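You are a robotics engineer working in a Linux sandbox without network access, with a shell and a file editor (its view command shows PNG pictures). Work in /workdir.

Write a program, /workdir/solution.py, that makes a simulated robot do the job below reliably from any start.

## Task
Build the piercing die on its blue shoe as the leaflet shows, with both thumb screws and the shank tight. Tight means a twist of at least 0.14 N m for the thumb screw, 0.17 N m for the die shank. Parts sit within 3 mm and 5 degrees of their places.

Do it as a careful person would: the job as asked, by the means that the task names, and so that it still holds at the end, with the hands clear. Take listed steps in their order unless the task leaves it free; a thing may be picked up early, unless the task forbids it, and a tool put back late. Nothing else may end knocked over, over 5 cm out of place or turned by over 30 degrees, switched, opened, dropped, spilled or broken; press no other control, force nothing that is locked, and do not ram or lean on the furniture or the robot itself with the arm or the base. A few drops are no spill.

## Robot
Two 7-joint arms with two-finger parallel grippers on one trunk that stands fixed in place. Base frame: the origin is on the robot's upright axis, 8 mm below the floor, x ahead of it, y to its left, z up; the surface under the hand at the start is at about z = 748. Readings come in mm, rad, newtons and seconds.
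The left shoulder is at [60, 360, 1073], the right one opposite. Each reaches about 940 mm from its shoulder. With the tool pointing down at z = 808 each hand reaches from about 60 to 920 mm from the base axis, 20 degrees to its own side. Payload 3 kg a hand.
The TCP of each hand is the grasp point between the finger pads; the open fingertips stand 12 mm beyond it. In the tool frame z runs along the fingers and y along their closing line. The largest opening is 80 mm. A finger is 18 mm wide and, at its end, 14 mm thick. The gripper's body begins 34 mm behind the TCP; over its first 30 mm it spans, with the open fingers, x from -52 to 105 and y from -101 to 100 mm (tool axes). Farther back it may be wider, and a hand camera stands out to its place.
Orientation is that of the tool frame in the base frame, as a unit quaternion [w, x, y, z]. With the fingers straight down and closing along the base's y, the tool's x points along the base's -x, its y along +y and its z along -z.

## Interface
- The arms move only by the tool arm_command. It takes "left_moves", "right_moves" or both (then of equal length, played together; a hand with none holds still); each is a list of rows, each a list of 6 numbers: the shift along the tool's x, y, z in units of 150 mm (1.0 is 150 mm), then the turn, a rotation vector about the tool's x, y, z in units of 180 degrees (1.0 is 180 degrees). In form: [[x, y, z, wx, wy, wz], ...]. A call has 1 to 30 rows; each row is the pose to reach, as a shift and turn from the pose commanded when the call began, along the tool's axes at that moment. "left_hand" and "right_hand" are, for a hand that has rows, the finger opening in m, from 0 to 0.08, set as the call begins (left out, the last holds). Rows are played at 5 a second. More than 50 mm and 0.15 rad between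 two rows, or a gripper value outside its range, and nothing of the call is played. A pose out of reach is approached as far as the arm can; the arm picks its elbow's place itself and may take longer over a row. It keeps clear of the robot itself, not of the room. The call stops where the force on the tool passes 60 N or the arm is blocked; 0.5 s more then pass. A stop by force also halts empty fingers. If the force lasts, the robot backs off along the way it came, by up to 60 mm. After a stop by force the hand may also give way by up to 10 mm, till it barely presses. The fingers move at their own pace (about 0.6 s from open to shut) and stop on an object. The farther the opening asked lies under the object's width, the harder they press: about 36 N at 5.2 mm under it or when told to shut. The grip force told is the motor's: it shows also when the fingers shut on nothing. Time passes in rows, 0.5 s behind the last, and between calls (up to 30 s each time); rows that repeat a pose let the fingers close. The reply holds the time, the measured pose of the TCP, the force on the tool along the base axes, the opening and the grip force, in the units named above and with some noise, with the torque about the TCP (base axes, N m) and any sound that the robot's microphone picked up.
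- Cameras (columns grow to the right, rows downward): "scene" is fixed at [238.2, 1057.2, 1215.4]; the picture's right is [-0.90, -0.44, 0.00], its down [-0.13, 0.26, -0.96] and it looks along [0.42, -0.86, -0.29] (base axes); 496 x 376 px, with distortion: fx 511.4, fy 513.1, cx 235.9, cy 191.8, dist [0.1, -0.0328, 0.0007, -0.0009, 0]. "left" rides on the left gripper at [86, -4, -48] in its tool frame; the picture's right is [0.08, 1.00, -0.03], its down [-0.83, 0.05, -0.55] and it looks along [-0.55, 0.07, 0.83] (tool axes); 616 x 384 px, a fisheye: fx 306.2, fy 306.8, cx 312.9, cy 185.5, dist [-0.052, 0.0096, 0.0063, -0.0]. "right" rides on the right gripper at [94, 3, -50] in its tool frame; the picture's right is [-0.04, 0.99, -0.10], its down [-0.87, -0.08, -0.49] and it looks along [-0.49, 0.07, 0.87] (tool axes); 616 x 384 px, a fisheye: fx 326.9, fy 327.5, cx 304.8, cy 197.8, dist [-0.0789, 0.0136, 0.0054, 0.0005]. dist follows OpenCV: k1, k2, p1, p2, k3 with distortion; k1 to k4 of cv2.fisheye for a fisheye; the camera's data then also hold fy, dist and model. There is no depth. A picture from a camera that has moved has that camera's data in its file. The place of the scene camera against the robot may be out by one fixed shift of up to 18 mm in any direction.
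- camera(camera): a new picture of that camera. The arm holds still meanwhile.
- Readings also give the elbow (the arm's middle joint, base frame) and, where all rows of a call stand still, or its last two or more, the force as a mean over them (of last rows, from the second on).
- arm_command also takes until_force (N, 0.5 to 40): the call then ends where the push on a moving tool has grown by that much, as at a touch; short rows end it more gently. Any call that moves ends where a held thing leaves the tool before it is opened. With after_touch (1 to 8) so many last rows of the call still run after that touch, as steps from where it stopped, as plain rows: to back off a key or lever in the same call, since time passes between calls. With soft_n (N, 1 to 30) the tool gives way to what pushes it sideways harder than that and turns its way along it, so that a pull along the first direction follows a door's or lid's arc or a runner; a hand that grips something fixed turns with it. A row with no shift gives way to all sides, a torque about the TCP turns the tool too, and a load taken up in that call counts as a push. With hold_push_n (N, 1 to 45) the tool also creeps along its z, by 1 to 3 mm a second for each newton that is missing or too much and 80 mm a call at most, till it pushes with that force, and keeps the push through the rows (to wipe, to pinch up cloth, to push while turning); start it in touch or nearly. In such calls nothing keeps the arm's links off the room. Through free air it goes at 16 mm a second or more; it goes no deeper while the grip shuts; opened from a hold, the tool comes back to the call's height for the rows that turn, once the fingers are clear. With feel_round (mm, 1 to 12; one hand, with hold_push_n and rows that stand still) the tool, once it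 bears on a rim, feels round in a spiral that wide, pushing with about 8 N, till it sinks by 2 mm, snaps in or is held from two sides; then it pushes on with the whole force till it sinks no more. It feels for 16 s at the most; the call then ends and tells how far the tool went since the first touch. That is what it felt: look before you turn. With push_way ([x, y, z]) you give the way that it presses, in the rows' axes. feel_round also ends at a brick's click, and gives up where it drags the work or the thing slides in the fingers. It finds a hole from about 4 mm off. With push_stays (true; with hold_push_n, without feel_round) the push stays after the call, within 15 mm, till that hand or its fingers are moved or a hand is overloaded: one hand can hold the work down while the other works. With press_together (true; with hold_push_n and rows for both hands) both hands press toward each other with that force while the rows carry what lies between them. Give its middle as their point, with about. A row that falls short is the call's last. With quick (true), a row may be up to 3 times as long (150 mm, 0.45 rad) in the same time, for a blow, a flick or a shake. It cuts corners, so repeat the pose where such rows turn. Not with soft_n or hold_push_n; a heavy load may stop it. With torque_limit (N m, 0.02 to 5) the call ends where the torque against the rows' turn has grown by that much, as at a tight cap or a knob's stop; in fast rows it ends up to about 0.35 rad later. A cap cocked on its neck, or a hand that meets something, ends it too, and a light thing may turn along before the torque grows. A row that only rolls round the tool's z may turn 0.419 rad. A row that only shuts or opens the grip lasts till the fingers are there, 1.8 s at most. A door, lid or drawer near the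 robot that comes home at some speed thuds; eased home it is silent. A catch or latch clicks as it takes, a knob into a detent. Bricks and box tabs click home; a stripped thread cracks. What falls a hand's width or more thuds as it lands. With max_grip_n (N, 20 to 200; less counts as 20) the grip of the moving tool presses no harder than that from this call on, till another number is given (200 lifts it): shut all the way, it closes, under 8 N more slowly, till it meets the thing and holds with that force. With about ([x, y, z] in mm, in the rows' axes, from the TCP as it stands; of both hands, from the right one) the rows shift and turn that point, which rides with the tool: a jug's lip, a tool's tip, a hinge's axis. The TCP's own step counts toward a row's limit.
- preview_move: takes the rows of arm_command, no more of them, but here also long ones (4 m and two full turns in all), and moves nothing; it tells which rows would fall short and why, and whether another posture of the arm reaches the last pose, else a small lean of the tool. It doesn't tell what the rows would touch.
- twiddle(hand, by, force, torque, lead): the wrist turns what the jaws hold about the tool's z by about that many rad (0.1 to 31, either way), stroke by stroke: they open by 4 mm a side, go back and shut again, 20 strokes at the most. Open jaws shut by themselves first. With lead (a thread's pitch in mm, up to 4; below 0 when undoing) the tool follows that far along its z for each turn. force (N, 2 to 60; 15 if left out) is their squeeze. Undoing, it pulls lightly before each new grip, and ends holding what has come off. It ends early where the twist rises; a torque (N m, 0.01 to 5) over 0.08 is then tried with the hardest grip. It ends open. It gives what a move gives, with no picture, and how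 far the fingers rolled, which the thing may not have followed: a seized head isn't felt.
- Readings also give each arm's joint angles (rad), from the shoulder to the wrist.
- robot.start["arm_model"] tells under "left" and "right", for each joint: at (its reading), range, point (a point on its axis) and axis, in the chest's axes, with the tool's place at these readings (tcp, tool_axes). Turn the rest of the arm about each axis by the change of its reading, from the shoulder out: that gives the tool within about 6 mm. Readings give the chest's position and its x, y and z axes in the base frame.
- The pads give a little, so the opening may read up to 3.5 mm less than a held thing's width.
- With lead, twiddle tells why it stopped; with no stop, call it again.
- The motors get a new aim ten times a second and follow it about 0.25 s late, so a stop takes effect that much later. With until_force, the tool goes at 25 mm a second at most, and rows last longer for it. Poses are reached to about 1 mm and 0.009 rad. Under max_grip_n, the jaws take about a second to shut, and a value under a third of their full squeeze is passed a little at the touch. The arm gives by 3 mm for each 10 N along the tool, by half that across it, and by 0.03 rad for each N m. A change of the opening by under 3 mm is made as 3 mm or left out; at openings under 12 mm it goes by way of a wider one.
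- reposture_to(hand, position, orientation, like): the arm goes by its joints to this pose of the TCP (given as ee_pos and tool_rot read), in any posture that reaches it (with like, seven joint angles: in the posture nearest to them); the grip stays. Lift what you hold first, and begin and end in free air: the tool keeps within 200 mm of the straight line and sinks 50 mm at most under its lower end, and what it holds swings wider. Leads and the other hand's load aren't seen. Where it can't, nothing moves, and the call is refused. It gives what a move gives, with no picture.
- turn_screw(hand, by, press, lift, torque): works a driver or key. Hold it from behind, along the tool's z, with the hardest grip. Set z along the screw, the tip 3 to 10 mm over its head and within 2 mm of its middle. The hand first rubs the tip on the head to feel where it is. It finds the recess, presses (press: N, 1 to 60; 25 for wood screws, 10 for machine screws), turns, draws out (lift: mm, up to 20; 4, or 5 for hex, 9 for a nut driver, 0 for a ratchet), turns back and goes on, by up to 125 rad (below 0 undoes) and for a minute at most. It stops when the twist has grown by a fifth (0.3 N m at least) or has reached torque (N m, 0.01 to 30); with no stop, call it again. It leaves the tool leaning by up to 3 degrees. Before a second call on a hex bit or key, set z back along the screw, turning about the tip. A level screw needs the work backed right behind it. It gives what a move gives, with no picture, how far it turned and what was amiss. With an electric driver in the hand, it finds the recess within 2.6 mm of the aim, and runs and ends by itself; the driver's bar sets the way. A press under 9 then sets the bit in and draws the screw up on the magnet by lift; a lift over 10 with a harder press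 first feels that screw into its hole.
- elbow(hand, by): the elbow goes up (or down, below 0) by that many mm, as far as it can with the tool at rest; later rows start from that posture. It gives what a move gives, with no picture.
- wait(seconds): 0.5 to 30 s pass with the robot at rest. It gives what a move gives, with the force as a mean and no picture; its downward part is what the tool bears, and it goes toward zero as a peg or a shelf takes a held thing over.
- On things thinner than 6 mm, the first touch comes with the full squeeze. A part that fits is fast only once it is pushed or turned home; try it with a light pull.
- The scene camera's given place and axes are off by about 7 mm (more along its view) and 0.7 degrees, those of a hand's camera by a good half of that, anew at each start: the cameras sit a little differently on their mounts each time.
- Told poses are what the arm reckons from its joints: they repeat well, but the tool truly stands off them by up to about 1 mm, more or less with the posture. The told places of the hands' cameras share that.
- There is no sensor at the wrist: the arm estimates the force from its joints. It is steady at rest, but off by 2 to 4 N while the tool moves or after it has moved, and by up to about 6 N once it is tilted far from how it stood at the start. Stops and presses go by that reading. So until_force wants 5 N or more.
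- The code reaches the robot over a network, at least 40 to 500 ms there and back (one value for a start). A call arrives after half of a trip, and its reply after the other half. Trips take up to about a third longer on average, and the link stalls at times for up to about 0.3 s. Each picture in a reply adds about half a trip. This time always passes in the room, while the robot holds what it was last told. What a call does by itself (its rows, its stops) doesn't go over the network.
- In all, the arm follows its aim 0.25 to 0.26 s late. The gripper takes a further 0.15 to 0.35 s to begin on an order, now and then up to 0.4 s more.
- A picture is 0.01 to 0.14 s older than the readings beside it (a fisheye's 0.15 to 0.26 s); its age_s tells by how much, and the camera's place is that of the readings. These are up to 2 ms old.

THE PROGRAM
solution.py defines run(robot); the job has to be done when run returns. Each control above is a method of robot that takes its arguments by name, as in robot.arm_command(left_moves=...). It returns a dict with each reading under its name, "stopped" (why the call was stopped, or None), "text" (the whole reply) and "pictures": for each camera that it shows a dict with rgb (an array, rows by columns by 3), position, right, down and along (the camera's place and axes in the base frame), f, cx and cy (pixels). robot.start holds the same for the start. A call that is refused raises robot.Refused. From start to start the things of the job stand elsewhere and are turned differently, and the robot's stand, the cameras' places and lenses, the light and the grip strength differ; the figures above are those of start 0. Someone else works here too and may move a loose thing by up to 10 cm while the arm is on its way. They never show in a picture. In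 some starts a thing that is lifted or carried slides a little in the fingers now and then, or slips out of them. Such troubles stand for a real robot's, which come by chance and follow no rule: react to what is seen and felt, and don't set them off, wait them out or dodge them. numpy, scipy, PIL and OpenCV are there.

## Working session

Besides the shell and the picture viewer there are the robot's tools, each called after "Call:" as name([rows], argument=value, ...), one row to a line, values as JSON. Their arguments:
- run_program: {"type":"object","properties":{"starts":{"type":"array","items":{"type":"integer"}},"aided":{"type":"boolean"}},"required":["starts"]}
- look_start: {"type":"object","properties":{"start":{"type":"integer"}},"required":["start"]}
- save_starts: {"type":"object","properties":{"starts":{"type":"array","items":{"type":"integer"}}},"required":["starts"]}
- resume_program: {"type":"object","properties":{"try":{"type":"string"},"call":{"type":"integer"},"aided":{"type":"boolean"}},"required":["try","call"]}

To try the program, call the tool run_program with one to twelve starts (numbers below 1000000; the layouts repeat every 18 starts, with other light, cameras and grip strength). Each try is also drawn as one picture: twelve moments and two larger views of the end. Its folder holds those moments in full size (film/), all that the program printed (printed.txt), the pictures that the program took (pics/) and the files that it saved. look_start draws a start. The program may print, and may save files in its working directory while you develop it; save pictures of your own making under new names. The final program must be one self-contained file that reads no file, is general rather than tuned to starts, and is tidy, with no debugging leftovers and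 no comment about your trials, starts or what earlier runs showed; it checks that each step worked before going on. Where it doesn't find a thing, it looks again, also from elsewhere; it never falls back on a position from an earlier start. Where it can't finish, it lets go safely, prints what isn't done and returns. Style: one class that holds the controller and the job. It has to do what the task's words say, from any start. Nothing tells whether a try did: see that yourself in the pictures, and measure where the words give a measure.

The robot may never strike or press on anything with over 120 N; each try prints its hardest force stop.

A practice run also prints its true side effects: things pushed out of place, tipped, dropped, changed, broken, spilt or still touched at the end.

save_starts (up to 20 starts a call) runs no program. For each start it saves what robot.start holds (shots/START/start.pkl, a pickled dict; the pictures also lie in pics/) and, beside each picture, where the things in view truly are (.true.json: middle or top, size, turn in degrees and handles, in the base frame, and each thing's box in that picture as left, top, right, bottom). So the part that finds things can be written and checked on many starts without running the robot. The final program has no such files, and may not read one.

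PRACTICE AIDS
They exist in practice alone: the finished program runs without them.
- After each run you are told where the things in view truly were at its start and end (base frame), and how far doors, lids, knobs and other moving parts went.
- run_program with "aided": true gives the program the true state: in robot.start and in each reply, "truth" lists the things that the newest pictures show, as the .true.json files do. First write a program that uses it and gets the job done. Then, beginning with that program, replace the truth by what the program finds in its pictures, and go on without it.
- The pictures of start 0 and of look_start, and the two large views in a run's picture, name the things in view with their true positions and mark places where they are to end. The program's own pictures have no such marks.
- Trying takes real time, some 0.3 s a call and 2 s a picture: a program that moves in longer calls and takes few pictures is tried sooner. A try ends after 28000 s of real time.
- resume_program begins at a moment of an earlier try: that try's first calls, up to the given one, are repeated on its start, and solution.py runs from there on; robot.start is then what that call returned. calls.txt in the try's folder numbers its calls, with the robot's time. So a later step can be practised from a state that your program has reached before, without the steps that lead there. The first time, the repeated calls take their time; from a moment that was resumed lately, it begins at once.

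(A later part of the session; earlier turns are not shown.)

```bash
cd /workdir && cat dev/p9_job.py
```

```text
    # ------------------------------------------------------------------------ fitting parts

    def base_of(self, seat):
        return next(thing for thing in self.things if thing.kind == seat.base)

    def seat_pose(self, seat, above=0.):
        return self.base_of(seat).pose @ frame(pos=np.r_[seat.place, seat.top + above] * self.scale)

    def goal_of(self, seat):
        return Record(pose=self.seat_pose(seat, seat.short), floor=self.base_of(seat).pose[2, 3])

    def open_seats(self):
        """The empty seats of the leaflet's present step."""
        empty = [seat for seat in self.seats if seat.part is None]
        return [seat for seat in empty if seat.kind == empty[0].kind]

    def occupy(self, seat, part):
        part.seat, seat.part, part.pose = seat, part, self.seat_pose(seat)

    def vacate(self, seat, pose):
        """Counts a seat's part as loose again, at a pose or else as lost."""
        part, base = seat.part, self.base_of(seat)
        part.last, part.pose, part.seat, seat.part = part.pose[:3, 3], pose, None, None
        part.floor, part.ground = base.pose[2, 3], ['blue', SHAPES[base.kind].colour]

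    def view_slab(self, hand, slab, like):
        """Looks at a slab of the die, if need be from other sides, and measures it; gives the pictures."""
        views = []
        for _ in range(2):
            holes = placed(slab.pose, SHAPES[slab.kind].holes * (1.1, 1.1, 0))
            views = self.stereo(hand, holes, (110, 140, 175, 210, 250), like=like, unlike=views)
            if self.measure_slab(slab, views):
                return views
            self.locate(hand, self.shoe)
        raise Failure(f'the {slab.kind} is not seen in its place')

    def measure_slab(self, slab, views, windows=(4, 2, 1, 0.5)):
        """Measures a slab that is about where it is thought to be; False where it is not seen."""
        views = [Record(**{**vars(view), 'free': self.free_part(view, slab.pose[2, 3])}) for view in views]
        sag = self.level + SHAPES['shoe'].length * self.scale - self.shoe.pose[2, 3]
        result = self.fit_resting(views, slab.kind, shifted(slab.pose, sag * UP), 0, windows)
        self.note('slab', slab.kind, result.support, result.pose[:3, 3], result.pose[:3, 3] - slab.pose[:3, 3], np.degrees(heading(result.pose[:3, 1])))
        if result.support > 0.62:
            self.carry_along(slab, result.pose)
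        return result.support > 0.62

    def work_in(self, hand, seat, views):
        """Works the held part into or over its seat; False where it does not enter."""
        part, base = self.held[hand], self.base_of(seat)
        length = SHAPES[part.kind].length * self.scale
        entry = (seat.meet - seat.top) * self.scale + length
        self.carry_over(hand, self.goal_of(seat), entry + 20 - seat.short)
        view, grip = self.picture(hand), part.grip
        self.measure_slab(base, views + [view], (2, 1, 0.5))
        self.measure_grip(hand, view)
        if part.grip is not grip:
            self.carry_over(hand, self.goal_of(seat), entry + 20 - seat.short)
        foot, home = placed(part.grip, -length * UP), self.seat_pose(seat)[:3, 3] - length * UP

        def left_over():
            return placed(self.tool(hand), foot)[2] - home[2]

        self.settle(hand, foot, home + (entry + 3) * UP)
        self.lower(hand, left_over() + 4)
        self.note('touch', part.kind, 'left', left_over(), 'of', entry, placed(self.tool(hand), foot) - home, self.force(hand))
        for force in (12, 20, 30):
            if left_over() > seat.short + force / 10:
                self.wring(hand, force, foot, (0.26, 0.16, 0.06) if SHAPES[part.kind].round else (0.015,))
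                self.note('wrung', force, placed(self.tool(hand), foot) - home, self.force(hand))
            if left_over() > entry - 3 and force < 30:
                self.press(hand, force, feel_round=force / 6)
                self.note('felt', placed(self.tool(hand), foot) - home, self.force(hand))
            if entry - 3 > left_over() > seat.short + 12:
                self.lower(hand, left_over())
        if left_over() < min(entry - 4, seat.short + 8):
            self.carry_along(base, shifted(base.pose, (placed(self.tool(hand), foot) - home) * (1, 1, 0)))
            seat.proud = left_over()
            return True
        self.withdraw(hand)
        return False

    def insert(self, hand, seat, views):
        part = self.held[hand]
        if not self.work_in(hand, seat, views):
            views = self.view_slab(hand, self.base_of(seat), self.aim[hand])
            if not self.work_in(hand, seat, views):
                raise Failure(f'the {part.kind} does not find its seat')
        part.pose = self.seat_pose(seat)
        self.release(hand)
        self.occupy(seat, part)
        self.check_seat(hand, seat)

    def upright_pose(self, point, gap):
        tools = frame(np.array([attitude(yaw) for yaw in np.radians(np.arange(0, 360, 10))]), point)
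        return self.choose_pose(HANDS, tools, gap)

    def press_home(self, seat):
        """Presses a part down with the closed fingertips and feels that it sits at its height."""
        tip, top = FINGERTIP * UP, self.seat_pose(seat)[:3, 3]
        hand, tool = self.upright_pose(top + (FINGERTIP + 3) * UP, 0)
        self.reach(hand, shifted(tool, 25 * UP))
        self.set_gap(hand, 0)
        self.lower(hand, 30)
        for force in (15, 30, 44, 45, 45, 51, 52):
            (self.press if force <= 45 else self.bear_down)(hand, force)
            proud = placed(self.tool(hand), tip)[2] - top[2]
            self.note('pressed', force, proud, self.force(hand))
            if proud < (1.5 if force < 45 else 2.2):
                break
        self.withdraw(hand)
        if proud < -4:
            self.vacate(seat, None)
            raise Failure(f'the {seat.kind} is not felt in its seat')
        if proud > max(6, seat.proud - 1):      # it is jammed, and is best taken out and set in anew
            self.vacate(seat, shifted(seat.part.pose, proud * UP))
        seat.proud = proud
        if proud > 2.5:
            raise Failure(f'the {seat.kind} stands {proud:.0f} mm proud')

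    def turn_head(self, hand, seat, **options):
        """Turns a screw's head between the fingers; True where the twist rose."""
        height = seat.part.pose[2, 3] + 5 - self.tool(hand)[2, 3]
        self.shift(hand, height * UP, until_force=10)
        self.reading = self.robot.twiddle(hand=hand, lead=THREAD_PITCH * self.scale, **options)
        self.aim[hand] = self.tool(hand)
        self.note('tw', options, self.tool(hand)[:3, 3] - seat.part.pose[:3, 3], self.reading['stopped'], self.reading['fingers rolled'], self.reading['strokes'], self.spy_on(hand, seat))
        return any(words in (self.reading['stopped'] or '') for words in ('twist', 'too hard'))

    def tighten(self, seat):
        """Runs a screw down lightly, then tightens it by a short turn, which cannot swing the shoe round."""
        part, gap = seat.part, grip_width(seat.kind, self.scale) + PICK_OPENING
        hand, tool = self.upright_pose(part.pose[:3, 3] + 5 * UP, gap)
        self.view_slab(hand, self.base_of(seat), tool)
        self.reach(hand, frame(tool[:3, :3], part.pose[:3, 3] + 35 * UP))
        self.set_gap(hand, gap)
        self.settle(hand, np.zeros(3), part.pose[:3, 3] + 5 * UP)
        torques = iter(TIGHT[seat.kind] * (1.05 + 0.6 ** np.arange(1, 11)))     # weak fingers slip at the higher ones
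        tight = any(self.turn_head(hand, seat, by=31, force=20, torque=0.1)
                    and self.turn_head(hand, seat, by=0.5, force=60, torque=next(torques)) for _ in range(10))
        self.withdraw(hand)
        if not tight:
            raise Failure(f'the {seat.kind} does not get tight')
        seat.proud = 0
        self.view_slab(hand, self.base_of(seat), tool)
        self.check_seat(hand, seat)
        if seat.proud > 2.5:
            raise Failure(f'the {seat.kind} is tight but stands {seat.proud:.0f} mm proud')

    def seen_proud(self, seat, views):
        """How high pictures show a part over its seat, and how well they show it there."""
        part, floor = seat.part, self.base_of(seat).pose[2, 3]
        views = self.bare(views, part.pose[2, 3], [], [part])
        result = self.fit_upright(views, part.kind, part.pose, floor, seat.short + 10)
        return result.pose[2, 3] - part.pose[2, 3], result.support

    def check_seat(self, hand, seat):
        """Looks whether a part stands in its seat, and how high; it is taken for lost where it does not."""
        part = seat.part
        proud, support = self.seen_proud(seat, [self.picture(hand)])
        if support < 0.65 or proud > max(seat.proud, 0) + 2.5:
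            proud, support = self.seen_proud(seat, self.stereo(hand, self.landmarks(part)))
        self.note('SEATED', part.kind, support, proud, seat.proud, [round(t['foot_top_z'][1] - part.pose[2, 3], 1) for t in self.robot.truth or [] if norm(np.array(t['centre'][:2]) - part.pose[:2, 3]) < 4 and part.kind in t['name']])
        if support < 0.45:
            self.vacate(seat, None)
            raise Failure(f'the {part.kind} is not in its seat')
        seat.proud = max(seat.proud, proud)

    def top_offset(self, hand, seat):
        """How far the part on top of the die stands beside its place over the shoe."""
        part, base = seat.part, self.base_of(seat)
        views = self.stereo(hand, self.outline(base), (140, 175, 210, 250))
        bare = self.bare(views, part.pose[2, 3], [], [part])
        result = max((self.fit_resting(bare, part.kind, shifted(part.pose, way), base.pose[2, 3], (4, 2, 1, 0.5))
                      for way in circle(5, 6)), key=lambda result: result.support)
        self.note('TOP', result.support, (result.pose - part.pose)[:3, 3])
        if result.support > 0.45:
            self.carry_along(part, frame(part.pose[:3, :3], result.pose[:3, 3]))
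            if self.measure_slab(self.shoe, views):
                return (result.pose - part.pose)[:3, 3] * (1, 1, 0)
        self.locate(hand, self.shoe)
        raise Failure(f'the {part.kind} is not seen over the shoe')

    def draw_top(self, seat, offset):
        """Grips that part where it stands and draws it to its place."""
        spot = Record(pose=shifted(seat.part.pose, offset), floor=self.base_of(seat).pose[2, 3] + 8)
        plan = self.plan(seat.part, spot, spot)
        if plan is None:
            raise Failure(f'no hand gets at the {seat.kind}')
        hand, top = plan.hand, placed(np.linalg.inv(plan.pick), spot.pose[:3, 3])
        self.note('DRAW', hand, plan.cost, plan.pick[:3, 2], top)
        self.reach(hand, shifted(plan.pick, 45 * UP))
        self.set_gap(hand, plan.opening)
        if self.settle(hand, top, spot.pose[:3, 3]):
            self.set_gap(hand, 0)
            self.settle(hand, top, seat.part.pose[:3, 3])
            self.set_gap(hand, plan.opening)
        self.withdraw(hand)

    def straighten(self, seat):
        """The posts have play in the shoe; where they lean, the top is drawn back over it."""
        hand = self.nearer_hand(seat.part.pose[:3, 3])
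        for tolerance in (1.3, 1.6, 2, 2.4):
            offset = self.top_offset(hand, seat)
            self.note('OFFSET', offset @ self.shoe.pose[:3, :3], self.true_top())
            if norm(offset) < tolerance:
                return
            self.draw_top(seat, offset)
        raise Failure('the posts keep leaning')

    # ------------------------------------------------------------------------ the job

    def choose_part(self, seat):
        """The handiest part for a seat, and its plan; one that has fallen goes first."""
        def cost(plan):
            return plan.cost if plan else np.inf

        def ease(pose):
            lying = Record(pose=pose, floor=part.floor)
            return cost(self.plan(part, lying, self.goal_of(seat))), cost(self.plan(part, lying, lying))

        parts = self.loose_parts(seat.kind)
        parts = [part for part in parts if part.last is not None and part.floor > self.level + 2] or parts
        for part in parts:
            if SHAPES[part.kind].plain and abs(part.pose[2, 2]) < 0.5:      # either end may be its top
                part.pose = min((part.pose, tilted(part.kind, part.pose, self.scale, (np.pi, 0, 0))), key=ease)
        options = [(part, self.plan(part, part, self.goal_of(seat))) for part in parts]
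        return min(options, key=lambda option: cost(option[1]))

    def fill(self, seat):
        """Brings the handiest part of the right kind to a seat, by way of the bench if need be."""
        goal = self.goal_of(seat)
        for relays in range(4):
            part, plan = self.choose_part(seat)
            stopover = None
            if plan is None or (plan.cost > 3.5 and not relays and not self.in_rack(part)):
                stopover = self.stopover(part, goal)
                self.note('relay?', part.kind, plan and plan.cost, stopover and (stopover.cost, stopover.onward))
            if stopover and (plan is None or stopover.onward < plan.cost - 1):
                self.relay(part, stopover)
            elif plan:
                views = self.view_slab(plan.hand, self.base_of(seat), plan.place)
                self.pick(part, goal, plan)
                return self.insert(plan.hand, seat, views)
            else:
                self.free_up(part)
        raise Failure(f'no grip brings the {seat.kind} to its seat')

    def complete(self, seat):
        if seat.part is None:
            self.fill(seat)
        if seat.kind in TIGHT:
            self.tighten(seat)
        elif seat.proud > 1.2 and seat.kind != 'spring':
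            self.press_home(seat)

    def find_lost(self):
        """Searches for the parts whose place is not known: where they were last, then everywhere."""
        def search(points, **wishes):
            for point in points:
                if self.lost_parts():
                    self.search_at(point, **wishes)

        for part in self.loose_parts():
            if part.missed and part.pose is not None:
                self.note('MISSED', part.kind)
                part.last, part.pose = part.pose[:3, 3], None
        search([part.last for part in self.lost_parts() if part.last is not None], heights=(170, 200, 240, 280))
        for aside in (70, -70, 0):
            if self.lost_parts():
                self.search_bench(self.overview(aside), 0.6)
            search(self.hiding_places() if aside > 0 else ())
        if self.lost_parts():
            raise Failure(f'the {self.lost_parts()[0].kind} is not found')

    def let_go(self):
        """Gets the hands clear of the work and empty."""
        for hand in HANDS:
            if hand not in self.parked:
                self.withdraw(hand)
            if self.held[hand] is not None:
                self.set_down(hand, self.spot_for(hand))

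    def attempt(self, step, *arguments, tries=8):
        """Does a step; after a failure it clears the hands, finds what got lost and starts over."""
        self.eyes = []
        for tried in range(tries):
            self.vain_eyes = list(self.eyes)
            try:
                if tried or any(self.held.values()):
                    self.let_go()
                if step != self.survey:
                    self.find_lost()
                return step(*arguments)
            except Exception as failure:
                self.note('FAILURE', failure if isinstance(failure, Failure) else traceback.format_exc())
                if tried == tries - 1:
                    raise
                print(f'At {self.reading["time"]:.0f} s: {failure}; trying again.')

    def run(self):
        done = 0
        try:
            self.attempt(self.survey, tries=3)
            self.checkpoint('survey')
            home = self.shoe.pose
            self.attempt(self.bring_shoe_near)
            for seat in self.seats:
                self.checkpoint(seat.kind)
                if seat.kind == 'post':
                    with suppress(Failure):
                        self.attempt(self.fetch_from_behind, tries=4)
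                self.attempt(self.complete, seat)
                done += 1
            self.attempt(self.drag, self.shoe, home, 22, False, tries=2)
            self.attempt(self.straighten, self.seats[-1], tries=3)
            print('The die is built, with both thumb screws and the shank tight.')
        except Exception as failure:
            left = ', '.join(seat.kind for seat in self.seats[done:]) or 'setting the die back straight'
            print(f'Stopped: {failure}. Not done: {left}.')
            with suppress(Failure, self.robot.Refused):
                self.let_go()
        for hand in HANDS:
            with suppress(Failure, self.robot.Refused):
                self.park(hand)
```

```bash
cd /workdir && cat dev/p3_fit.py
```

```text
# ---------------------------------------------------------------------------- measuring things

def solids(kind, scale):
    """Corner points of each convex piece of a thing, in its own frame."""
    shape = SHAPES[kind]
    if not shape.round:
        x, y = shape.size[:2] / 2
        return [np.vstack([rim(x, y, 12), rim(x, y, 12, -shape.length)]) * scale]
    return [np.vstack([circle(r, 16, a), circle(r, 16, b)]) * scale for a, b, r, _ in shape.steps]


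def slab_outline(shape):
    """Points on a slab's holes and upper edges, their outward directions and their group."""
    points, outward = [], []
    for x, y, r in shape.holes:
        ring = circle(1, int(14 + 2 * r))
        points.append(ring * r + (x, y, 0))
        outward.append(-ring)
    on_holes = sum(map(len, points))
    x, y = shape.size[:2] / 2
    for s in (-1, 1):
        for edge, way in ((lattice(span(4 - x, x - 4, 5), [s * y]), (0, s, 0)),
                          (lattice([s * x], span(4 - y, y - 4, 4)), (s, 0, 0))):
            points.append(edge)
            outward.append(np.tile(way, (len(edge), 1)))
    points, outward = np.vstack(points), np.vstack(outward)
    return points, np.cross(UP, outward), outward, (np.arange(len(points)) >= on_holes).astype(int)


def turned_outline(shape, eye):
    """The same for a round part, seen from eye in its own frame."""
    pieces = []
    toward = unit(eye * (1, 1, 0))

    def ring(radius, z, side=None):
        ways = circle(1, int(20 + 2 * radius))
        pieces.extend((way * radius + UP * z, np.cross(UP, way), way) for way in ways
                      if side is None or side * (way @ toward - radius / (norm(eye[:2]) + 1e-6)) > 0)

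    for i, (a, b, r, _) in enumerate(shape.steps):
        grazing = r / (norm(eye[:2]) + 1e-6)
        for s in (-1, 1) if grazing < 0.5 else ():
            way = toward * grazing + s * np.cross(UP, toward) * np.sqrt(1 - grazing ** 2)
            pieces += [(way * r + UP * z, UP, way) for z in span(a - 1, b + 1, 2)]
        for z, sign, j in ((a, 1, i - 1), (b, -1, i + 1)):
            beyond = shape.steps[j][2] if 0 <= j < len(shape.steps) else 0
            faces_eye, chamfer = sign * (eye[2] - z) > 0, min(shape.chamfer, r / 5)
            if faces_eye and not beyond:
                ring(r - chamfer, z, 1)
                ring(r - 0.1 * chamfer, z - 0.7 * sign * chamfer, -1)
                if shape.bore:
                    ring(shape.bore, z)
            elif beyond < r:
                ring(r - 0.4 * chamfer, z - 0.4 * sign * chamfer, -1 if faces_eye else 1)
            elif beyond == r and sign > 0:
                ring(r, z, 1)
    points, tangent, outward = map(np.array, zip(*pieces))
    rays = points[:, None] + unit(eye - points)[:, None] * np.arange(2, 45.)[:, None]
    covered = np.zeros(len(points), bool)
    for a, b, r, _ in shape.steps:
        covered |= ((rays[..., 2] < a - 0.7) & (rays[..., 2] > b + 0.7) & (norm(rays[..., :2]) < r - 0.7)).any(1)
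    return points[~covered], tangent[~covered], outward[~covered], np.ones((~covered).sum(), int)


def find_edges(view, kind, pose, scale, window, floor):
    """Looks across a thing's expected outline, within window mm, for its edges in the picture."""
    shape = SHAPES[kind]
    eye = placed(np.linalg.inv(pose), view.camera[:3, 3]) / scale
    points, tangent, outward, group = turned_outline(shape, eye) if shape.round else slab_outline(shape)
    pixels, ahead, beside = (project(view, placed(pose, p * scale))
                             for p in (points, points + 0.1 * tangent, points + 0.1 * outward))
    along = unit(ahead - pixels)
    across = along[:, ::-1] * (1, -1)
    across *= np.sign(np.sum(across * (beside - pixels), 1))[:, None]
    width = max(2., window * view.focal[0] / (norm(eye) * scale))
    steps = np.arange(-np.ceil(width) - 4, np.ceil(width) + 4.1, 0.5)
    line = pixels[:, None] + across[:, None] * steps[:, None]
    slope = np.gradient(np.mean([sample(view.shades, line + t * along[:, None]) for t in (-1, 0, 1)], 0), 0.5, axis=1)
    strength = norm(slope) / view.grain
    strength[group == 0] *= np.where(slope[group == 0, :, 0] < 0, 1, 0.3)
    peaks = (strength >= np.roll(strength, 1, 1)) & (strength >= np.roll(strength, -1, 1))
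    merit = strength * peaks * np.exp(-(steps / width) ** 2) * (np.abs(steps) <= width + 1)
    best, rows = np.clip(merit.argmax(1), 2, len(steps) - 3), np.arange(len(points))
    low, top, high = (strength[rows, best + i] for i in (-2, 0, 2))
    offset = steps[best] + np.clip(0.5 * (high - low) / np.maximum(2 * top - low - high, 1e-6), -0.5, 0.5)
    seen = sample(view.free, line[:, np.abs(steps) <= 3]).min(1) > 0.99
    seen &= placed(pose, points * scale)[:, 2] > floor
    weight = ramp(top * (merit.max(1) > 0), 1, 5)
    return Record(view=view, points=points[seen], across=across[seen], group=group[seen],
                  pixels=(pixels + across * offset[:, None])[seen], weight=weight[seen],
                  share=seen.mean())


def edge_errors(edges, pose, scale, bloom, camera=None):
    """How far each edge lies off the outline, in pixels; blur widens each group by its bloom."""
    expected = project(edges.view, placed(pose, edges.points * scale), camera)
    return np.sum((edges.pixels - expected) * edges.across, 1) - bloom[edges.group]


def fit(views, kind, pose, scale, axes, spread, windows=(4, 2, 1, 0.5), floor=0.):
    """Fits a thing's outline, as far as it lies above floor, to pictures.

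    spread says how far it may move along and turn about the three axes of the pose axes, and
    how far its scale may change. The result's support is the share of the outline that was found.
    """
    spread = np.r_[spread, 0.4, 0.4]
    loose = spread > 0

    def unpack(x):
        values = np.zeros(9)
        values[loose] = x * spread[loose]
        motion = axes @ frame(rotation(values[3:6]), values[:3]) @ np.linalg.inv(axes)
        return motion @ pose, scale + values[6], values[7:]

    def errors(x):
        return np.concatenate([edge_errors(edges, *unpack(x)) for edges in found])

    def misfit(x, softness):
        """Stray edges count for little, and all those of one picture for no more than 16."""
        error = errors(x) * weight / softness
        trust = softness * np.sqrt(16 * len(views) / max(len(error), 20))
        return np.r_[trust * np.sign(error) * np.sqrt(np.log1p(error ** 2)), x]

    x = np.zeros(loose.sum())
    for window in windows:
        found = [find_edges(view, kind, *unpack(x)[:2], window, floor) for view in views]
        weight = np.concatenate([edges.weight for edges in found])
        x = least_squares(misfit, x, args=[max(window, 0.6)], ftol=1e-4).x
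    hits = (np.abs(errors(x)) < 1.2) & (weight > 0.4)
    by_view = np.split(hits, np.cumsum([len(edges.weight) for edges in found])[:-1])
    return Record(pose=unpack(x)[0], scale=unpack(x)[1], edges=found, support=hits.sum() / max(len(hits), 20),
                  supports=[(some.sum() + 3) / (len(some) + 6) for some in by_view])


def coverage(view, kind, pose, scale, floor=0.):
    """In a picture, the share of a thing's own colour within its outline, and that of ground round it."""
    def share(region, material):
        return ((region * view.free * view.colours[material]).sum() + 5) / ((region * view.free).sum() + 10)

    masks = np.ones((3, *view.free.shape), np.float32)
    for solid, (mask, margin) in product(solids(kind, scale), zip(masks, (0, 3, 6))):
        blank_out(mask, project(view, np.maximum(placed(pose, solid), (-np.inf, -np.inf, floor))), margin)
    return share(1 - masks[0], SHAPES[kind].colour), share(masks[1] - masks[2], 'ground')


def coils_closed(view, point):
    """A view of the yellow things alone, in which a spring at a point looks solid."""
    size = int(np.clip(12 * view.focal[0] / norm(view.camera[:3, 3] - point), 3, 45)) | 1
    brush = cv2.getStructuringElement(cv2.MORPH_ELLIPSE, (size, size))
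    solid = np.float32(cv2.morphologyEx(np.uint8(255 * view.colours['yellow']), cv2.MORPH_CLOSE, brush)) / 255
    return Record(**{**vars(view), 'shades': np.dstack([cv2.GaussianBlur(solid, (0, 0), 1.5)] * 3), 'grain': 0.05,
                     'colours': {'yellow': solid, 'ground': 1 - solid}})


def calibrated(view, correction):
    return view.told @ frame(rotation(correction[3:6]), correction[:3])


def adjust_camera(sightings, pose, scale, rise=15.):
    """The error of a camera's mount that best explains the shoe's edges in several pictures."""
    spread = np.array([4, 4, 6, 0.007, 0.007, 0.007, 15, 15, rise, 0.1, 0.05, 0.4, 0.4])

    def unpack(x):
        v = x * spread
        return v[:6], frame(spin(v[9]) @ pose[:3, :3], pose[:3, 3] + v[6:9]), scale + v[10], v[11:]

    def errors(x):
        correction, *shoe = unpack(x)
        error = np.concatenate([edge_errors(edges, *shoe, calibrated(edges.view, correction)) * edges.weight
                                for edges in sightings])
        return np.r_[error / np.sqrt(0.5 + np.hypot(0.5, error / 1.2)), 0.5 * x]

    return unpack(least_squares(errors, np.zeros(len(spread))).x)[:3]


# ---------------------------------------------------------------------------- reach and room

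UPPER_ARM, FOREARM = 327., 393.
FOREARM_BALLS = np.array([(0, 0, 68), (60, 0, 62), (120, 0, 62), (180, 0, 62),     # along, inward, radius
                          (0, 88, 52), (70, 85, 48), (140, 60, 48)])
FULL_STRETCH = 714.             # the farthest that a wrist is sent from its shoulder
ARM_GIVE = 0.33                 # mm for each newton along the tool
PICK_OPENING = 10.              # how much wider than a part the fingers come down on it
RELEASE_OPENING = 8.
PLANNED_LEAN = 0.952            # of the fingers from straight down
MOST_LEAN = 1.25                # for a part that has turned in the fingers
GRIPS_PER_SLANT = 8
SHOVE_SKEW = 0.25               # how far askew a slab follows a push on its side


def prisms(kind, pose, scale):
    """A thing as upright prisms: rows of x, y, yaw, half length, half width, rounding and top."""
    if kind == 'leaflet':
        return [(*placed(pose, (0, LEAFLET_SLOPE * (z - 20) + 60, 0))[:2], heading(pose[:3, 0]),
                 LEAFLET_HALF_WIDTH + 15, 60, 0, pose[2, 3] + z) for z in range(20, 320, 30)]
    shape = SHAPES[kind]
    if not shape.round:
        top = placed(pose, solids(kind, scale)[0])[:, 2].max()
        return [(*pose[:2, 3], heading(pose[:3, 0]), *shape.size[:2] * scale / 2, 0, top)]
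    rows, tilt = [], norm(pose[:2, 2])
    for a, b, r, _ in shape.steps:
        ends, r = placed(pose, np.outer((a, b), UP) * scale), r * scale
        half = norm(ends[0, :2] - ends[1, :2]) / 2
        body = (half, r, 0) if tilt > 0.7 else (half, 0, r)
        rows.append((*ends.mean(0)[:2], heading(pose[:3, 2]), *body, ends[:, 2].max() + r * tilt))
    return rows


def plan_distance(points, obstacles):
    """Distance, seen from above, of each point from each prism; below zero inside it."""
    x, y, yaw, half_x, half_y, rounding, _ = np.asarray(obstacles).T
    dx, dy = points[..., 0, None] - x, points[..., 1, None] - y
    u = np.abs(dx * np.cos(yaw) + dy * np.sin(yaw)) - half_x
    v = np.abs(dy * np.cos(yaw) - dx * np.sin(yaw)) - half_y
    return np.hypot(np.maximum(u, 0), np.maximum(v, 0)) + np.minimum(np.maximum(u, v), 0) - rounding


@cache
def hand_points(gap):
    """Points on the underside of the hand, in the tool frame."""
    points = []
    for i, (x, y, z) in enumerate(hand_boxes(gap)):
        step = 5 if i < 6 else 11
        points.append(lattice(span(*x, step), span(*y, step), z[1:]))
        points.append(lattice(x, span(*y, 2 * step), span(*z, 2 * step)[:-1]))
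    return np.vstack(points)


def grip_width(kind, scale):
    shape = SHAPES[kind]
    return scale * (2 * shape.radius if shape.round else shape.size[1])


def side_grips(kind, scale, slant):
    """Ways to hold a part by its sides at a slant: poses of the tool in its frame and how poor each is."""
    shape = SHAPES[kind]
    if shape.round:
        asides, depths = np.arange(-12, 13, 1.5), np.r_[np.arange(-9, 12, 1.5), np.arange(12, shape.length / 2, 8)]
        thick = min(b for _, b, r, _ in shape.steps if r == shape.radius)
        flank = lattice([0], [0], np.arange(thick + 0.25, 0, 0.5)) * scale
    else:
        asides, depths = np.array([-40, -20, 0, 20, 40]), np.arange(-9, shape.length - 10, 0.5)
        flank = lattice(np.arange(0.5, shape.size[0]) - shape.size[0] / 2, [0], -np.arange(0.5, shape.length)) * scale
    rot, places = rotation([0, -slant, 0]) @ DOWN, lattice(asides, [0], -depths)
    x, _, z = np.moveaxis((flank - places[:, None]) @ rot, 2, 0)
    edge = np.minimum(9 - np.abs(x), np.minimum(FINGERTIP - z, z + 7))
    contact = ramp(edge, -0.5, 1.5).sum(1) * (0.5 if shape.round else 0.07) + 1e-6
    costs = 8 / contact + 0.7 * np.sqrt(abs(slant)) + slant ** 2 + np.abs(places) @ (0.03, 0, 0.005)
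    off_palm = (np.vstack(solids(kind, scale)) @ rot[:, 2]).min() - places @ rot[:, 2] > -30
    best = [i for i in np.argsort(costs) if contact[i] > 3 and off_palm[i]]
    return frame(rot, places[best]), costs[best]


def end_grips(length):
    """The same for holding a lying round part by its two ends."""
    axis = np.array([(0, 0, 3), (0, 0, 6), (0, 0, 9.5), (3, 0, 6), (-3, 0, 6), (5, 0, 8), (-5, 0, 8),
                     (7.5, 0, 9.5), (-7.5, 0, 9.5)])
    return frame(rotation([np.pi / 2, 0, 0]), -length / 2 * UP) @ frame(pos=-axis), 1.3 + 0.05 * norm(axis)


@cache
def square_grips(kind, scale):
    """A part's grips: for each width that it can be held by, the opening and groups of like grips."""
    shape = SHAPES[kind]
    slants = np.radians(np.arange(-150, 151, 7.5) if shape.round else np.arange(-45, 46, 7.5))
    families = [(grip_width(kind, scale), [side_grips(kind, scale, slant) for slant in slants])]
    if shape.round and shape.length < 66:
        families.append((shape.length * scale, [end_grips(shape.length * scale)]))
    return [Record(width=width, opening=width + PICK_OPENING, groups=groups) for width, groups in families]


@cache
def skew_grips(kind, scale):
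    """The same with the fingers askew to a lying part, which they turn as they close."""
    def family(skew):
        groups = [(frame(rotation([skew, 0, 0]) @ tools[:, :3, :3], tools[:, :3, 3]), costs + 2 + 4 * abs(skew))
                  for tools, costs in square]
        return Record(width=width, opening=width / np.cos(skew) + 30 * abs(np.tan(skew)) + PICK_OPENING, groups=groups)

    width, slants = grip_width(kind, scale), np.radians(np.outer((-1, 1), np.arange(45, 136, 15))).ravel()
    square = [side_grips(kind, scale, slant) for slant in slants]
    return [family(skew) for skew in np.radians([-44, -22, 22, 44])]


def symmetries(kind):
    """The turns about its axis that leave a part as it is."""
    return frame(spin(np.radians(np.arange(0, 360, 10 if SHAPES[kind].round else 180))))
```

```bash
cd /workdir && cat dev/p4_arm.py
```

```text
class Failure(Exception):
    """A step that did not work."""


class DieBuilder:
    """Drives the two arms and does the job."""

    def __init__(self, robot):
        self.robot = robot
        self.reading = robot.start
        chest = np.array(robot.start['chest position'])
        self.shoulder = {h: chest + robot.start['arm_model'][h]['point'][0] for h in HANDS}
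        self.aim = {h: self.tool(h) for h in HANDS}         # the commanded pose, as far as known
        self.aim_age = {h: 1 for h in HANDS}
        self.held = {h: None for h in HANDS}
        self.parked = set()
        self.unreached = {h: [] for h in HANDS}
        self.eyes, self.vain_eyes = [], []                  # the cameras' places in this step, and in its failed tries
        self.correction = {h: None for h in HANDS}
        self.latest = {h: self.view_of(robot.start, h, None) for h in HANDS}
        self.seats = [Record(kind=kind, place=place, base=base, top=top, meet=meet, short=short, part=None, proud=None)
                      for kind, places, base, top, meet, short in STEPS for place in places]
        self.parts = [Record(kind=seat.kind, pose=None, floor=None, ground=None, last=None, missed=False,
                             seat=None, grip=None, width=None) for seat in self.seats]
        self.shoe, self.block, self.leaflet = (Record(kind=kind, pose=None) for kind in ('shoe', 'block', 'leaflet'))
        self.things = [self.shoe, self.block, self.leaflet, *self.parts]
        self.bench = None                                   # the corners of its outline
        self.level, self.scale = BENCH_LEVEL, 0.96          # first guesses; the survey measures both

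    # ------------------------------------------------------------------------ readings

    def tool(self, hand):
        w, x, y, z = self.reading[hand + '_tool_rot']
        return frame(Rotation.from_quat([x, y, z, w]).as_matrix(), self.reading[hand + '_ee_pos'])

    def gap(self, hand):
        return self.reading[hand + '_finger_gap']

    def force(self, hand):
        return np.array(self.reading[hand + '_contact_force'])

    def joints(self, hand):
        return np.array(self.reading[hand + '_joint angles'])

    def winding(self, hand):
        """How far the joints that turn an arm about its own length are from their middles."""
        return np.abs(self.joints(hand)[[0, 2, 4]]).max()

    def view_of(self, reply, hand, green):
        return make_view(reply['pictures'][hand], hand, self.tool(hand), self.gap(hand), self.correction[hand], green)

    def picture(self, hand):
        self.latest[hand] = self.view_of(self.robot.camera(camera=hand), hand, self.latest[hand].green)
        self.eyes.append(self.latest[hand].camera[:2, 3])
        self.notice_moves(self.latest[hand])
        return self.latest[hand]

    # ------------------------------------------------------------------------ reach and room

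    def wrist(self, hand, tools, toward=None):
        """Where the wrist lies when it is turned toward the shoulder or a given way, and the way to it."""
        axis = tools[..., :3, 2]
        flange = tools[..., :3, 3] - 207 * axis
        toward = self.shoulder[hand] - flange if toward is None else toward
        way = unit(toward - axis * np.sum(toward * axis, -1, keepdims=True))
        return flange + 88 * way, way

    def forearm(self, hand, tools):
        """The way from the wrist to the raised elbow."""
        arm = self.shoulder[hand] - self.wrist(hand, tools)[0]
        cos = np.minimum((norm(arm) ** 2 + FOREARM ** 2 - UPPER_ARM ** 2) / (2 * norm(arm) * FOREARM), 1)[..., None]
        return cos * unit(arm) + np.sqrt(1 - cos ** 2) * unit(UP - unit(arm) * unit(arm)[..., 2:])

    def stretch(self, hand, tools):
        return norm(self.wrist(hand, tools)[0] - self.shoulder[hand])

    def twist(self, hand, tools):
        """The last joint's angle from the middle of its range, anticlockwise from above."""
        way = self.wrist(hand, tools)[1]
        angle = np.arctan2(np.sum(way * tools[..., :3, 1], -1), np.sum(way * tools[..., :3, 0], -1))
        return wrap(angle + SIDE[hand] * np.pi / 4)

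    def bend(self, hand, tools):
        """How far the hand is bent up from the line of the forearm."""
        outward = unit((self.wrist(hand, tools)[0] - self.shoulder[hand]) * (1, 1, 0))
        of_hand, of_forearm = (np.arctan2(np.sum(way * outward, -1), -way[..., 2])
                               for way in (tools[..., :3, 2], -self.forearm(hand, tools)))
        return of_hand - of_forearm

    def strain(self, hand, tools):
        """A cost that grows toward the limits of an arm and is infinite beyond them."""
        stretch, twist, bend = self.stretch(hand, tools), np.abs(self.twist(hand, tools)), self.bend(hand, tools)
        cost = (ramp(stretch, FULL_STRETCH - 25, FULL_STRETCH) ** 2 + ramp(bend, 0.15, 0.33)
                + 0.5 * ramp(twist, 1.9, 2.65) + 0.03 * twist)
        for pose in self.unreached[hand]:
            alike = (norm(tools[..., :3, 3] - pose[:3, 3]) < 100) & (norm(tools[..., :3, 0] - pose[:3, 0]) < 0.5)
            cost = cost + 3 * alike
        return np.where((stretch < FULL_STRETCH) & (twist < 2.65) & (bend < 0.33), cost, np.inf)

    def obstacles(self, without=(), also=()):
        rows = [(0, 0, 0, 0, 0, 0, 0), *also]
        for thing in self.things:
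            if thing.pose is not None and not any(thing is other for other in (*without, *self.held.values())):
                rows += prisms(thing.kind, thing.pose, self.scale)
        return np.array(rows)

    def safe_height(self):
        """A height above all that may be there without being known; what has fallen may lie on other things."""
        def top(part):
            shape = SHAPES[part.kind]
            if part.last is None:
                return self.level + shape.length
            return shape.length + max(thing.pose[2, 3] + 15 * (not shape.round) for thing in self.bearers([part]))

        return max([self.level + 20, *map(top, self.lost_parts())]) + 15

    def bearers(self, parts):
        """What parts can come to rest on: any of them on a slab, and a slab also on pins and posts."""
        flat = not all(SHAPES[part.kind].round for part in parts)
        return [thing for thing in (self.shoe, self.block, *self.parts)
                if thing.pose is not None and (flat or not SHAPES[thing.kind].round)]

    def load_points(self, hand):
        part = self.held[hand]
        return placed(part.grip, np.vstack(solids(part.kind, self.scale))) if part else np.zeros((0, 3))

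    def arm_balls(self, hand, tool, points):
        """The hand's points and the forearm, at both likely places of the wrist, as centres and radii."""
        forearm = self.forearm(hand, tool)
        centres = [placed(tool, [*points, -140 * UP, -200 * UP])]
        for wrist, way in (self.wrist(hand, tool), self.wrist(hand, tool, forearm + 0.2 * UP)):
            centres.append(wrist + FOREARM_BALLS[:, :2] @ (forearm, SIDE[hand] * np.cross(way, tool[:3, 2])))
        return np.vstack(centres), np.r_[np.zeros(len(points)), 58, 55, np.tile(FOREARM_BALLS[:, 2], 2)]

    def clearance(self, hand, tool, points, obstacles):
        centres, radii = self.arm_balls(hand, tool, points)
        ahead = (centres - tool[:3, 3]) @ tool[:3, 2]
        under_arm = (centres[:, 2] - radii)[radii > 0].min() - 25
        near = obstacles[plan_distance(tool[:3, 3], obstacles) < np.where(obstacles[:, 6] > under_arm, 450, 150)]
        flat = plan_distance(centres, np.vstack([obstacles[:1], near]))
        above = centres[:, 2, None] - np.r_[0, near[:, 6]]
        apart = np.hypot(np.maximum(flat, 0), np.maximum(above, 0)) + np.minimum(np.maximum(flat, above), 0)
        apart += np.clip(4 * above, 0, 6) * (ahead > 0)[:, None]        # fingertips may pass low
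        over_bench = centres[:, 2] - radii - self.level + 50 * (ahead > -8)
        return min((apart - radii[:, None]).min(), over_bench.min())

    def crowding(self, hand, tool, points, obstacles):
        room = self.clearance(hand, tool, points, obstacles)
        return 1.5 * (1 - ramp(room, 1, 9)) ** 2 if room > 1 else np.inf

    def choose_pose(self, hands, tools, gap, costs=0., onward=0., without=(), also=()):
        """The hand and the one of some poses that is the easiest to reach and has room."""
        obstacles, body, options = self.obstacles(without, also), hand_points(gap), []
        for hand in hands:
            turn = np.abs(self.twist(hand, tools) - self.twist(hand, self.aim[hand]))
            strain = np.maximum(self.strain(hand, tools), self.strain(hand, shifted(tools, onward)))
            effort = costs + strain + 0.05 * turn + 0.4 * (hand in self.parked)
            i, cost = self.cheapest(effort, lambda i: self.crowding(hand, tools[i], body, obstacles))
            options.append((cost, hand, i))
        _, hand, i = min(options)
        if i is None:
            raise Failure(f'no hand gets to {tools[0, :3, 3].round()}')
        return hand, tools[i]

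    def cheapest(self, costs, surcharge):
        """The index with the lowest cost plus surcharge(index), and that sum; few are worked out."""
        best, lowest = None, np.inf
        for i in np.argsort(costs)[:1500]:
            if costs[i] >= lowest:
                break
            total = costs[i] + surcharge(i)
            if total < lowest:
                best, lowest = i, total
        return best, lowest

    # ------------------------------------------------------------------------ moving

    def rows(self, hand, poses):
        steps = np.linalg.inv(self.aim[hand]) @ np.array(poses)
        return np.c_[steps[:, :3, 3] / 150, rotvec(steps[:, :3, :3]) / np.pi]

    def play(self, hand, poses, **options):
        """Sends poses of the tool as rows; False where the arm stopped early."""
        for first in range(0, len(poses), 30):
            some, start = poses[first:first + 30], self.aim[hand]
            self.reading = self.robot.arm_command(**{hand + '_moves': self.rows(hand, some).tolist()}, **options)
            self.track_aim(hand, start, some[-1], options)
            self.check_hold(hand)
            if 'leant on' in self.reading['text']:
                self.unreached[hand].append(some[-1])
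            if self.reading['stopped'] or 'out of reach' in self.reading['text']:
                return False
        return True

    def check_hold(self, hand):
        part = self.held[hand]
        if part is not None and self.gap(hand) < max(part.width - 6, 2):
            self.held[hand], part.pose, part.last = None, None, self.tool(hand)[:3, 3]
            raise Failure(f'the {part.kind} slipped out of the fingers')

    def track_aim(self, hand, start, end, options):
        """Rows count from the commanded pose, which the replies do not give: keep up with it."""
        tool, text = self.tool(hand), self.reading['text']
        yielding = 'hold_push_n' in options or 'soft_n' in options
        if "row's line" in text and not yielding:
            way = unit(end[:3, 3] - start[:3, 3])
            self.aim[hand] = shifted(end, way * ((tool[:3, 3] - end[:3, 3]) @ way))
        elif self.reading['stopped'] or 'out of reach' in text or yielding:
            self.aim[hand], self.aim_age[hand] = tool, 1
        else:
            self.aim[hand] = end

    def blend_aim(self, hand):
        """In free air the tool scatters about the commanded pose, which sharpens its estimate."""
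        self.aim_age[hand] = min(self.aim_age[hand] + 1, 8)
        error = np.linalg.inv(self.aim[hand]) @ self.tool(hand)
        gain = 1 if norm(error[:3, 3]) > 3 else 1 / self.aim_age[hand]
        self.aim[hand] = self.aim[hand] @ frame(rotation(gain * rotvec(error[:3, :3])), gain * error[:3, 3])

    def sweep(self, hand, start, end, shares):
        """Poses between two, turning the way that the last joint's range allows."""
        def split(pose):
            axis = np.cross(-UP, pose[:3, 2])
            swing = unit(axis) * np.arctan2(norm(axis), -pose[2, 2])
            return swing, heading(-(rotation(-swing) @ pose[:3, 0]))

        (swing, yaw), (end_swing, end_yaw) = split(start), split(end)
        twist = self.twist(hand, end) - self.twist(hand, start)
        turn = twist + wrap(end_yaw - yaw - twist)
        return [frame(rotation(swing + s * (end_swing - swing)) @ attitude(yaw + s * turn),
                      start[:3, 3] + s * (end[:3, 3] - start[:3, 3])) for s in shares]

    def path(self, hand, start, end, step=45.):
        """Rows from one pose to another that start and end gently."""
        probe = np.array(self.sweep(hand, start, end, np.linspace(0, 1, 9)))
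        turn = 8 * norm(rotvec(probe[:-1, :3, :3].transpose(0, 2, 1) @ probe[1:, :3, :3])).max()
        full = max(norm(end[:3, 3] - start[:3, 3]) / step, turn / 0.14)
        speeds = np.r_[0.5, np.ones(int(np.ceil(full)) - 1), 0.5] if full > 0.3 else np.ones(1)
        return self.sweep(hand, start, end, np.cumsum(speeds) / speeds.sum())

    def route(self, hand, goals, step=45.):
        legs = zip((self.aim[hand], *goals), goals)
        return [pose for start, end in legs for pose in self.path(hand, start, end, step)]

    def in_reach(self, hand, *goals):
        poses = self.route(hand, goals)
        rows = self.rows(hand, poses[::-(len(poses) // 30 + 1)][::-1])
        for before, row in zip(rows, rows[1:]):         # a preview wants turns that run on past 180 degrees
            row[3:] = min((row[3:], row[3:] - 2 * unit(row[3:])), key=lambda turn: norm(turn - before[3:]))
        return 'fall short' not in self.robot.preview_move(**{hand + '_moves': rows.tolist()})['text']

    def move(self, hand, *goals, step=45., rest=0, **options):
        poses = self.route(hand, goals, step)
        return self.play(hand, poses + poses[-1:] * rest, **options)

    def shift(self, hand, way, **options):
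        return self.move(hand, shifted(self.aim[hand], way), **options)

    def go_over(self, hand, goal, rest):
        """Goes up, across and down to a pose, over everything known; False where it falls short."""
        start, obstacles = self.aim[hand], self.obstacles()
        points = np.vstack([hand_points(self.gap(hand)), self.load_points(hand)])
        height = max(start[2, 3], goal[2, 3])
        slant_is_free = True
        for pose in self.sweep(hand, start, goal, np.linspace(0, 1, 3 * len(self.path(hand, start, goal)))):
            centres, radii = self.arm_balls(hand, pose, points)
            beside = plan_distance(centres, obstacles) < radii[:, None] + 18
            floor = np.where(beside, obstacles[:, 6], self.safe_height() - 20).max(1)
            lack = (floor + 15 + radii - centres[:, 2]).max()
            height, slant_is_free = max(height, pose[2, 3] + lack), slant_is_free and lack < -50
        over = [] if slant_is_free else [shifted(pose, UP * (height - pose[2, 3])) for pose in (start, goal)]
        for attempt in range(2 if self.in_reach(hand, *over, goal) else 0):
            self.parked.discard(hand)
            self.move(hand, *over[attempt:], goal, step=25 if self.held[hand] else 45, rest=rest)
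            if self.reading['stopped'] or 'leant on' in self.reading['text'] or norm(self.force(hand)) > 22:
                raise Failure(f'the {hand} arm met something on its way')
            self.blend_aim(hand)
            error = np.linalg.inv(goal) @ self.tool(hand)
            if norm(error[:3, 3]) < 4 and norm(rotvec(error[:3, :3])) < 0.03:
                return True
        self.note('UNREACHED', hand, goal[:3, 3], goal[:3, 2], goal[:3, 0], self.stretch(hand, goal), self.twist(hand, goal), self.joints(hand))
        return False

    def travel(self, hand, goal):
        """The same with the other arm out of the way; an arm that is wound up or stuck starts afresh."""
        self.park(OTHER[hand])
        if self.held[hand] is None and self.winding(hand) > 1.8:
            self.park(hand)
        arrived = self.go_over(hand, goal, 3)
        if not arrived and hand not in self.parked:
            self.park(hand)
            arrived = self.go_over(hand, goal, 3)
        if not arrived:
            self.unreached[hand].append(goal)
        return arrived

    def reach(self, hand, goal):
        if not self.travel(hand, goal):
            raise Failure(f'the {hand} arm does not reach {goal[:3, 3].round()}')

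    def park(self, hand):
        """Takes an arm out of the way and into a plain posture."""
        if hand not in self.parked:
            home = self.shoulder[hand] + (350, 210 * SIDE[hand], -50)
            if not self.go_over(hand, frame(DOWN, home), 0) or self.winding(hand) > 0.9:
                self.note('REPOSTURE', hand, self.joints(hand))
                self.shift(hand, (home - self.aim[hand][:3, 3]) * UP, step=25)
                self.reading = self.robot.reposture_to(hand=hand, position=home.tolist(), orientation=[0, 0, 1, 0],
                                                       like=list(self.robot.start[hand + '_joint angles']))
                self.aim[hand], self.aim_age[hand] = self.tool(hand), 1
            self.parked.add(hand)

    def settle(self, hand, point, target, tolerance=0.5):
        """Brings a point of the tool gently to a target, with nudges that take out the arm's scatter."""
        for gain in (1, 0.6, 0.5, 0.5):
            error = target - placed(self.tool(hand), point)
            self.note('  stage', -error, self.force(hand))
            if norm(error[:2]) < tolerance and abs(error[2]) < 0.6:
                break
            if not self.shift(hand, gain * error, step=12, rest=1, until_force=10):
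                return False
        return True

    def press_way(self, hand, inward=0.):
        """Downward in the tool's axes. A loaded arm creeps outward, so a firm push is aimed inward."""
        toward = unit((self.shoulder[hand] - self.aim[hand][:3, 3]) * (1, 1, 0))
        return (self.aim[hand][:3, :3].T @ unit(inward * toward - UP)).tolist()

    def lower(self, hand, depth):
        """Goes down by depth at most; True where it touched something."""
        return not self.shift(hand, -depth * UP, step=3, until_force=7)

    def bear_down(self, hand, force):
        """Loads a touching tool by the arm's own give, so that it sinks only a little if it slips off."""
        for _ in range(4):
            self.shift(hand, (self.force(hand)[2] - force) * ARM_GIVE * UP, step=1.5)
            self.note('  bear', self.force(hand), self.tool(hand)[:3, 3])

    def press(self, hand, force, poses=None, **options):
        way = self.press_way(hand, 0 if options else 0.15)
        self.play(hand, poses or [self.aim[hand]] * 7, hold_push_n=force, push_way=way, **options)

    def wring(self, hand, force, point, angles):
        """Presses while turning to and fro about a point of the tool, as far as there is room."""
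        pivot = frame(pos=placed(self.aim[hand], point))
        body, obstacles = hand_points(self.gap(hand)), self.obstacles()

        def turned_by(angle):
            return pivot @ frame(spin(angle)) @ np.linalg.inv(pivot) @ self.aim[hand]

        def has_room(angle):
            return min(self.clearance(hand, turned_by(a), body, obstacles) for a in (angle, -angle)) > 1

        angle = next(filter(has_room, angles), angles[-1])
        self.press(hand, force, [turned_by(angle * np.sin(np.pi * row / 6)) for row in (0, *range(13), 0)])

    def set_gap(self, hand, gap):
        self.play(hand, [self.aim[hand]], **{hand + '_hand': float(np.clip(gap, 0, 80)) / 1000})
```

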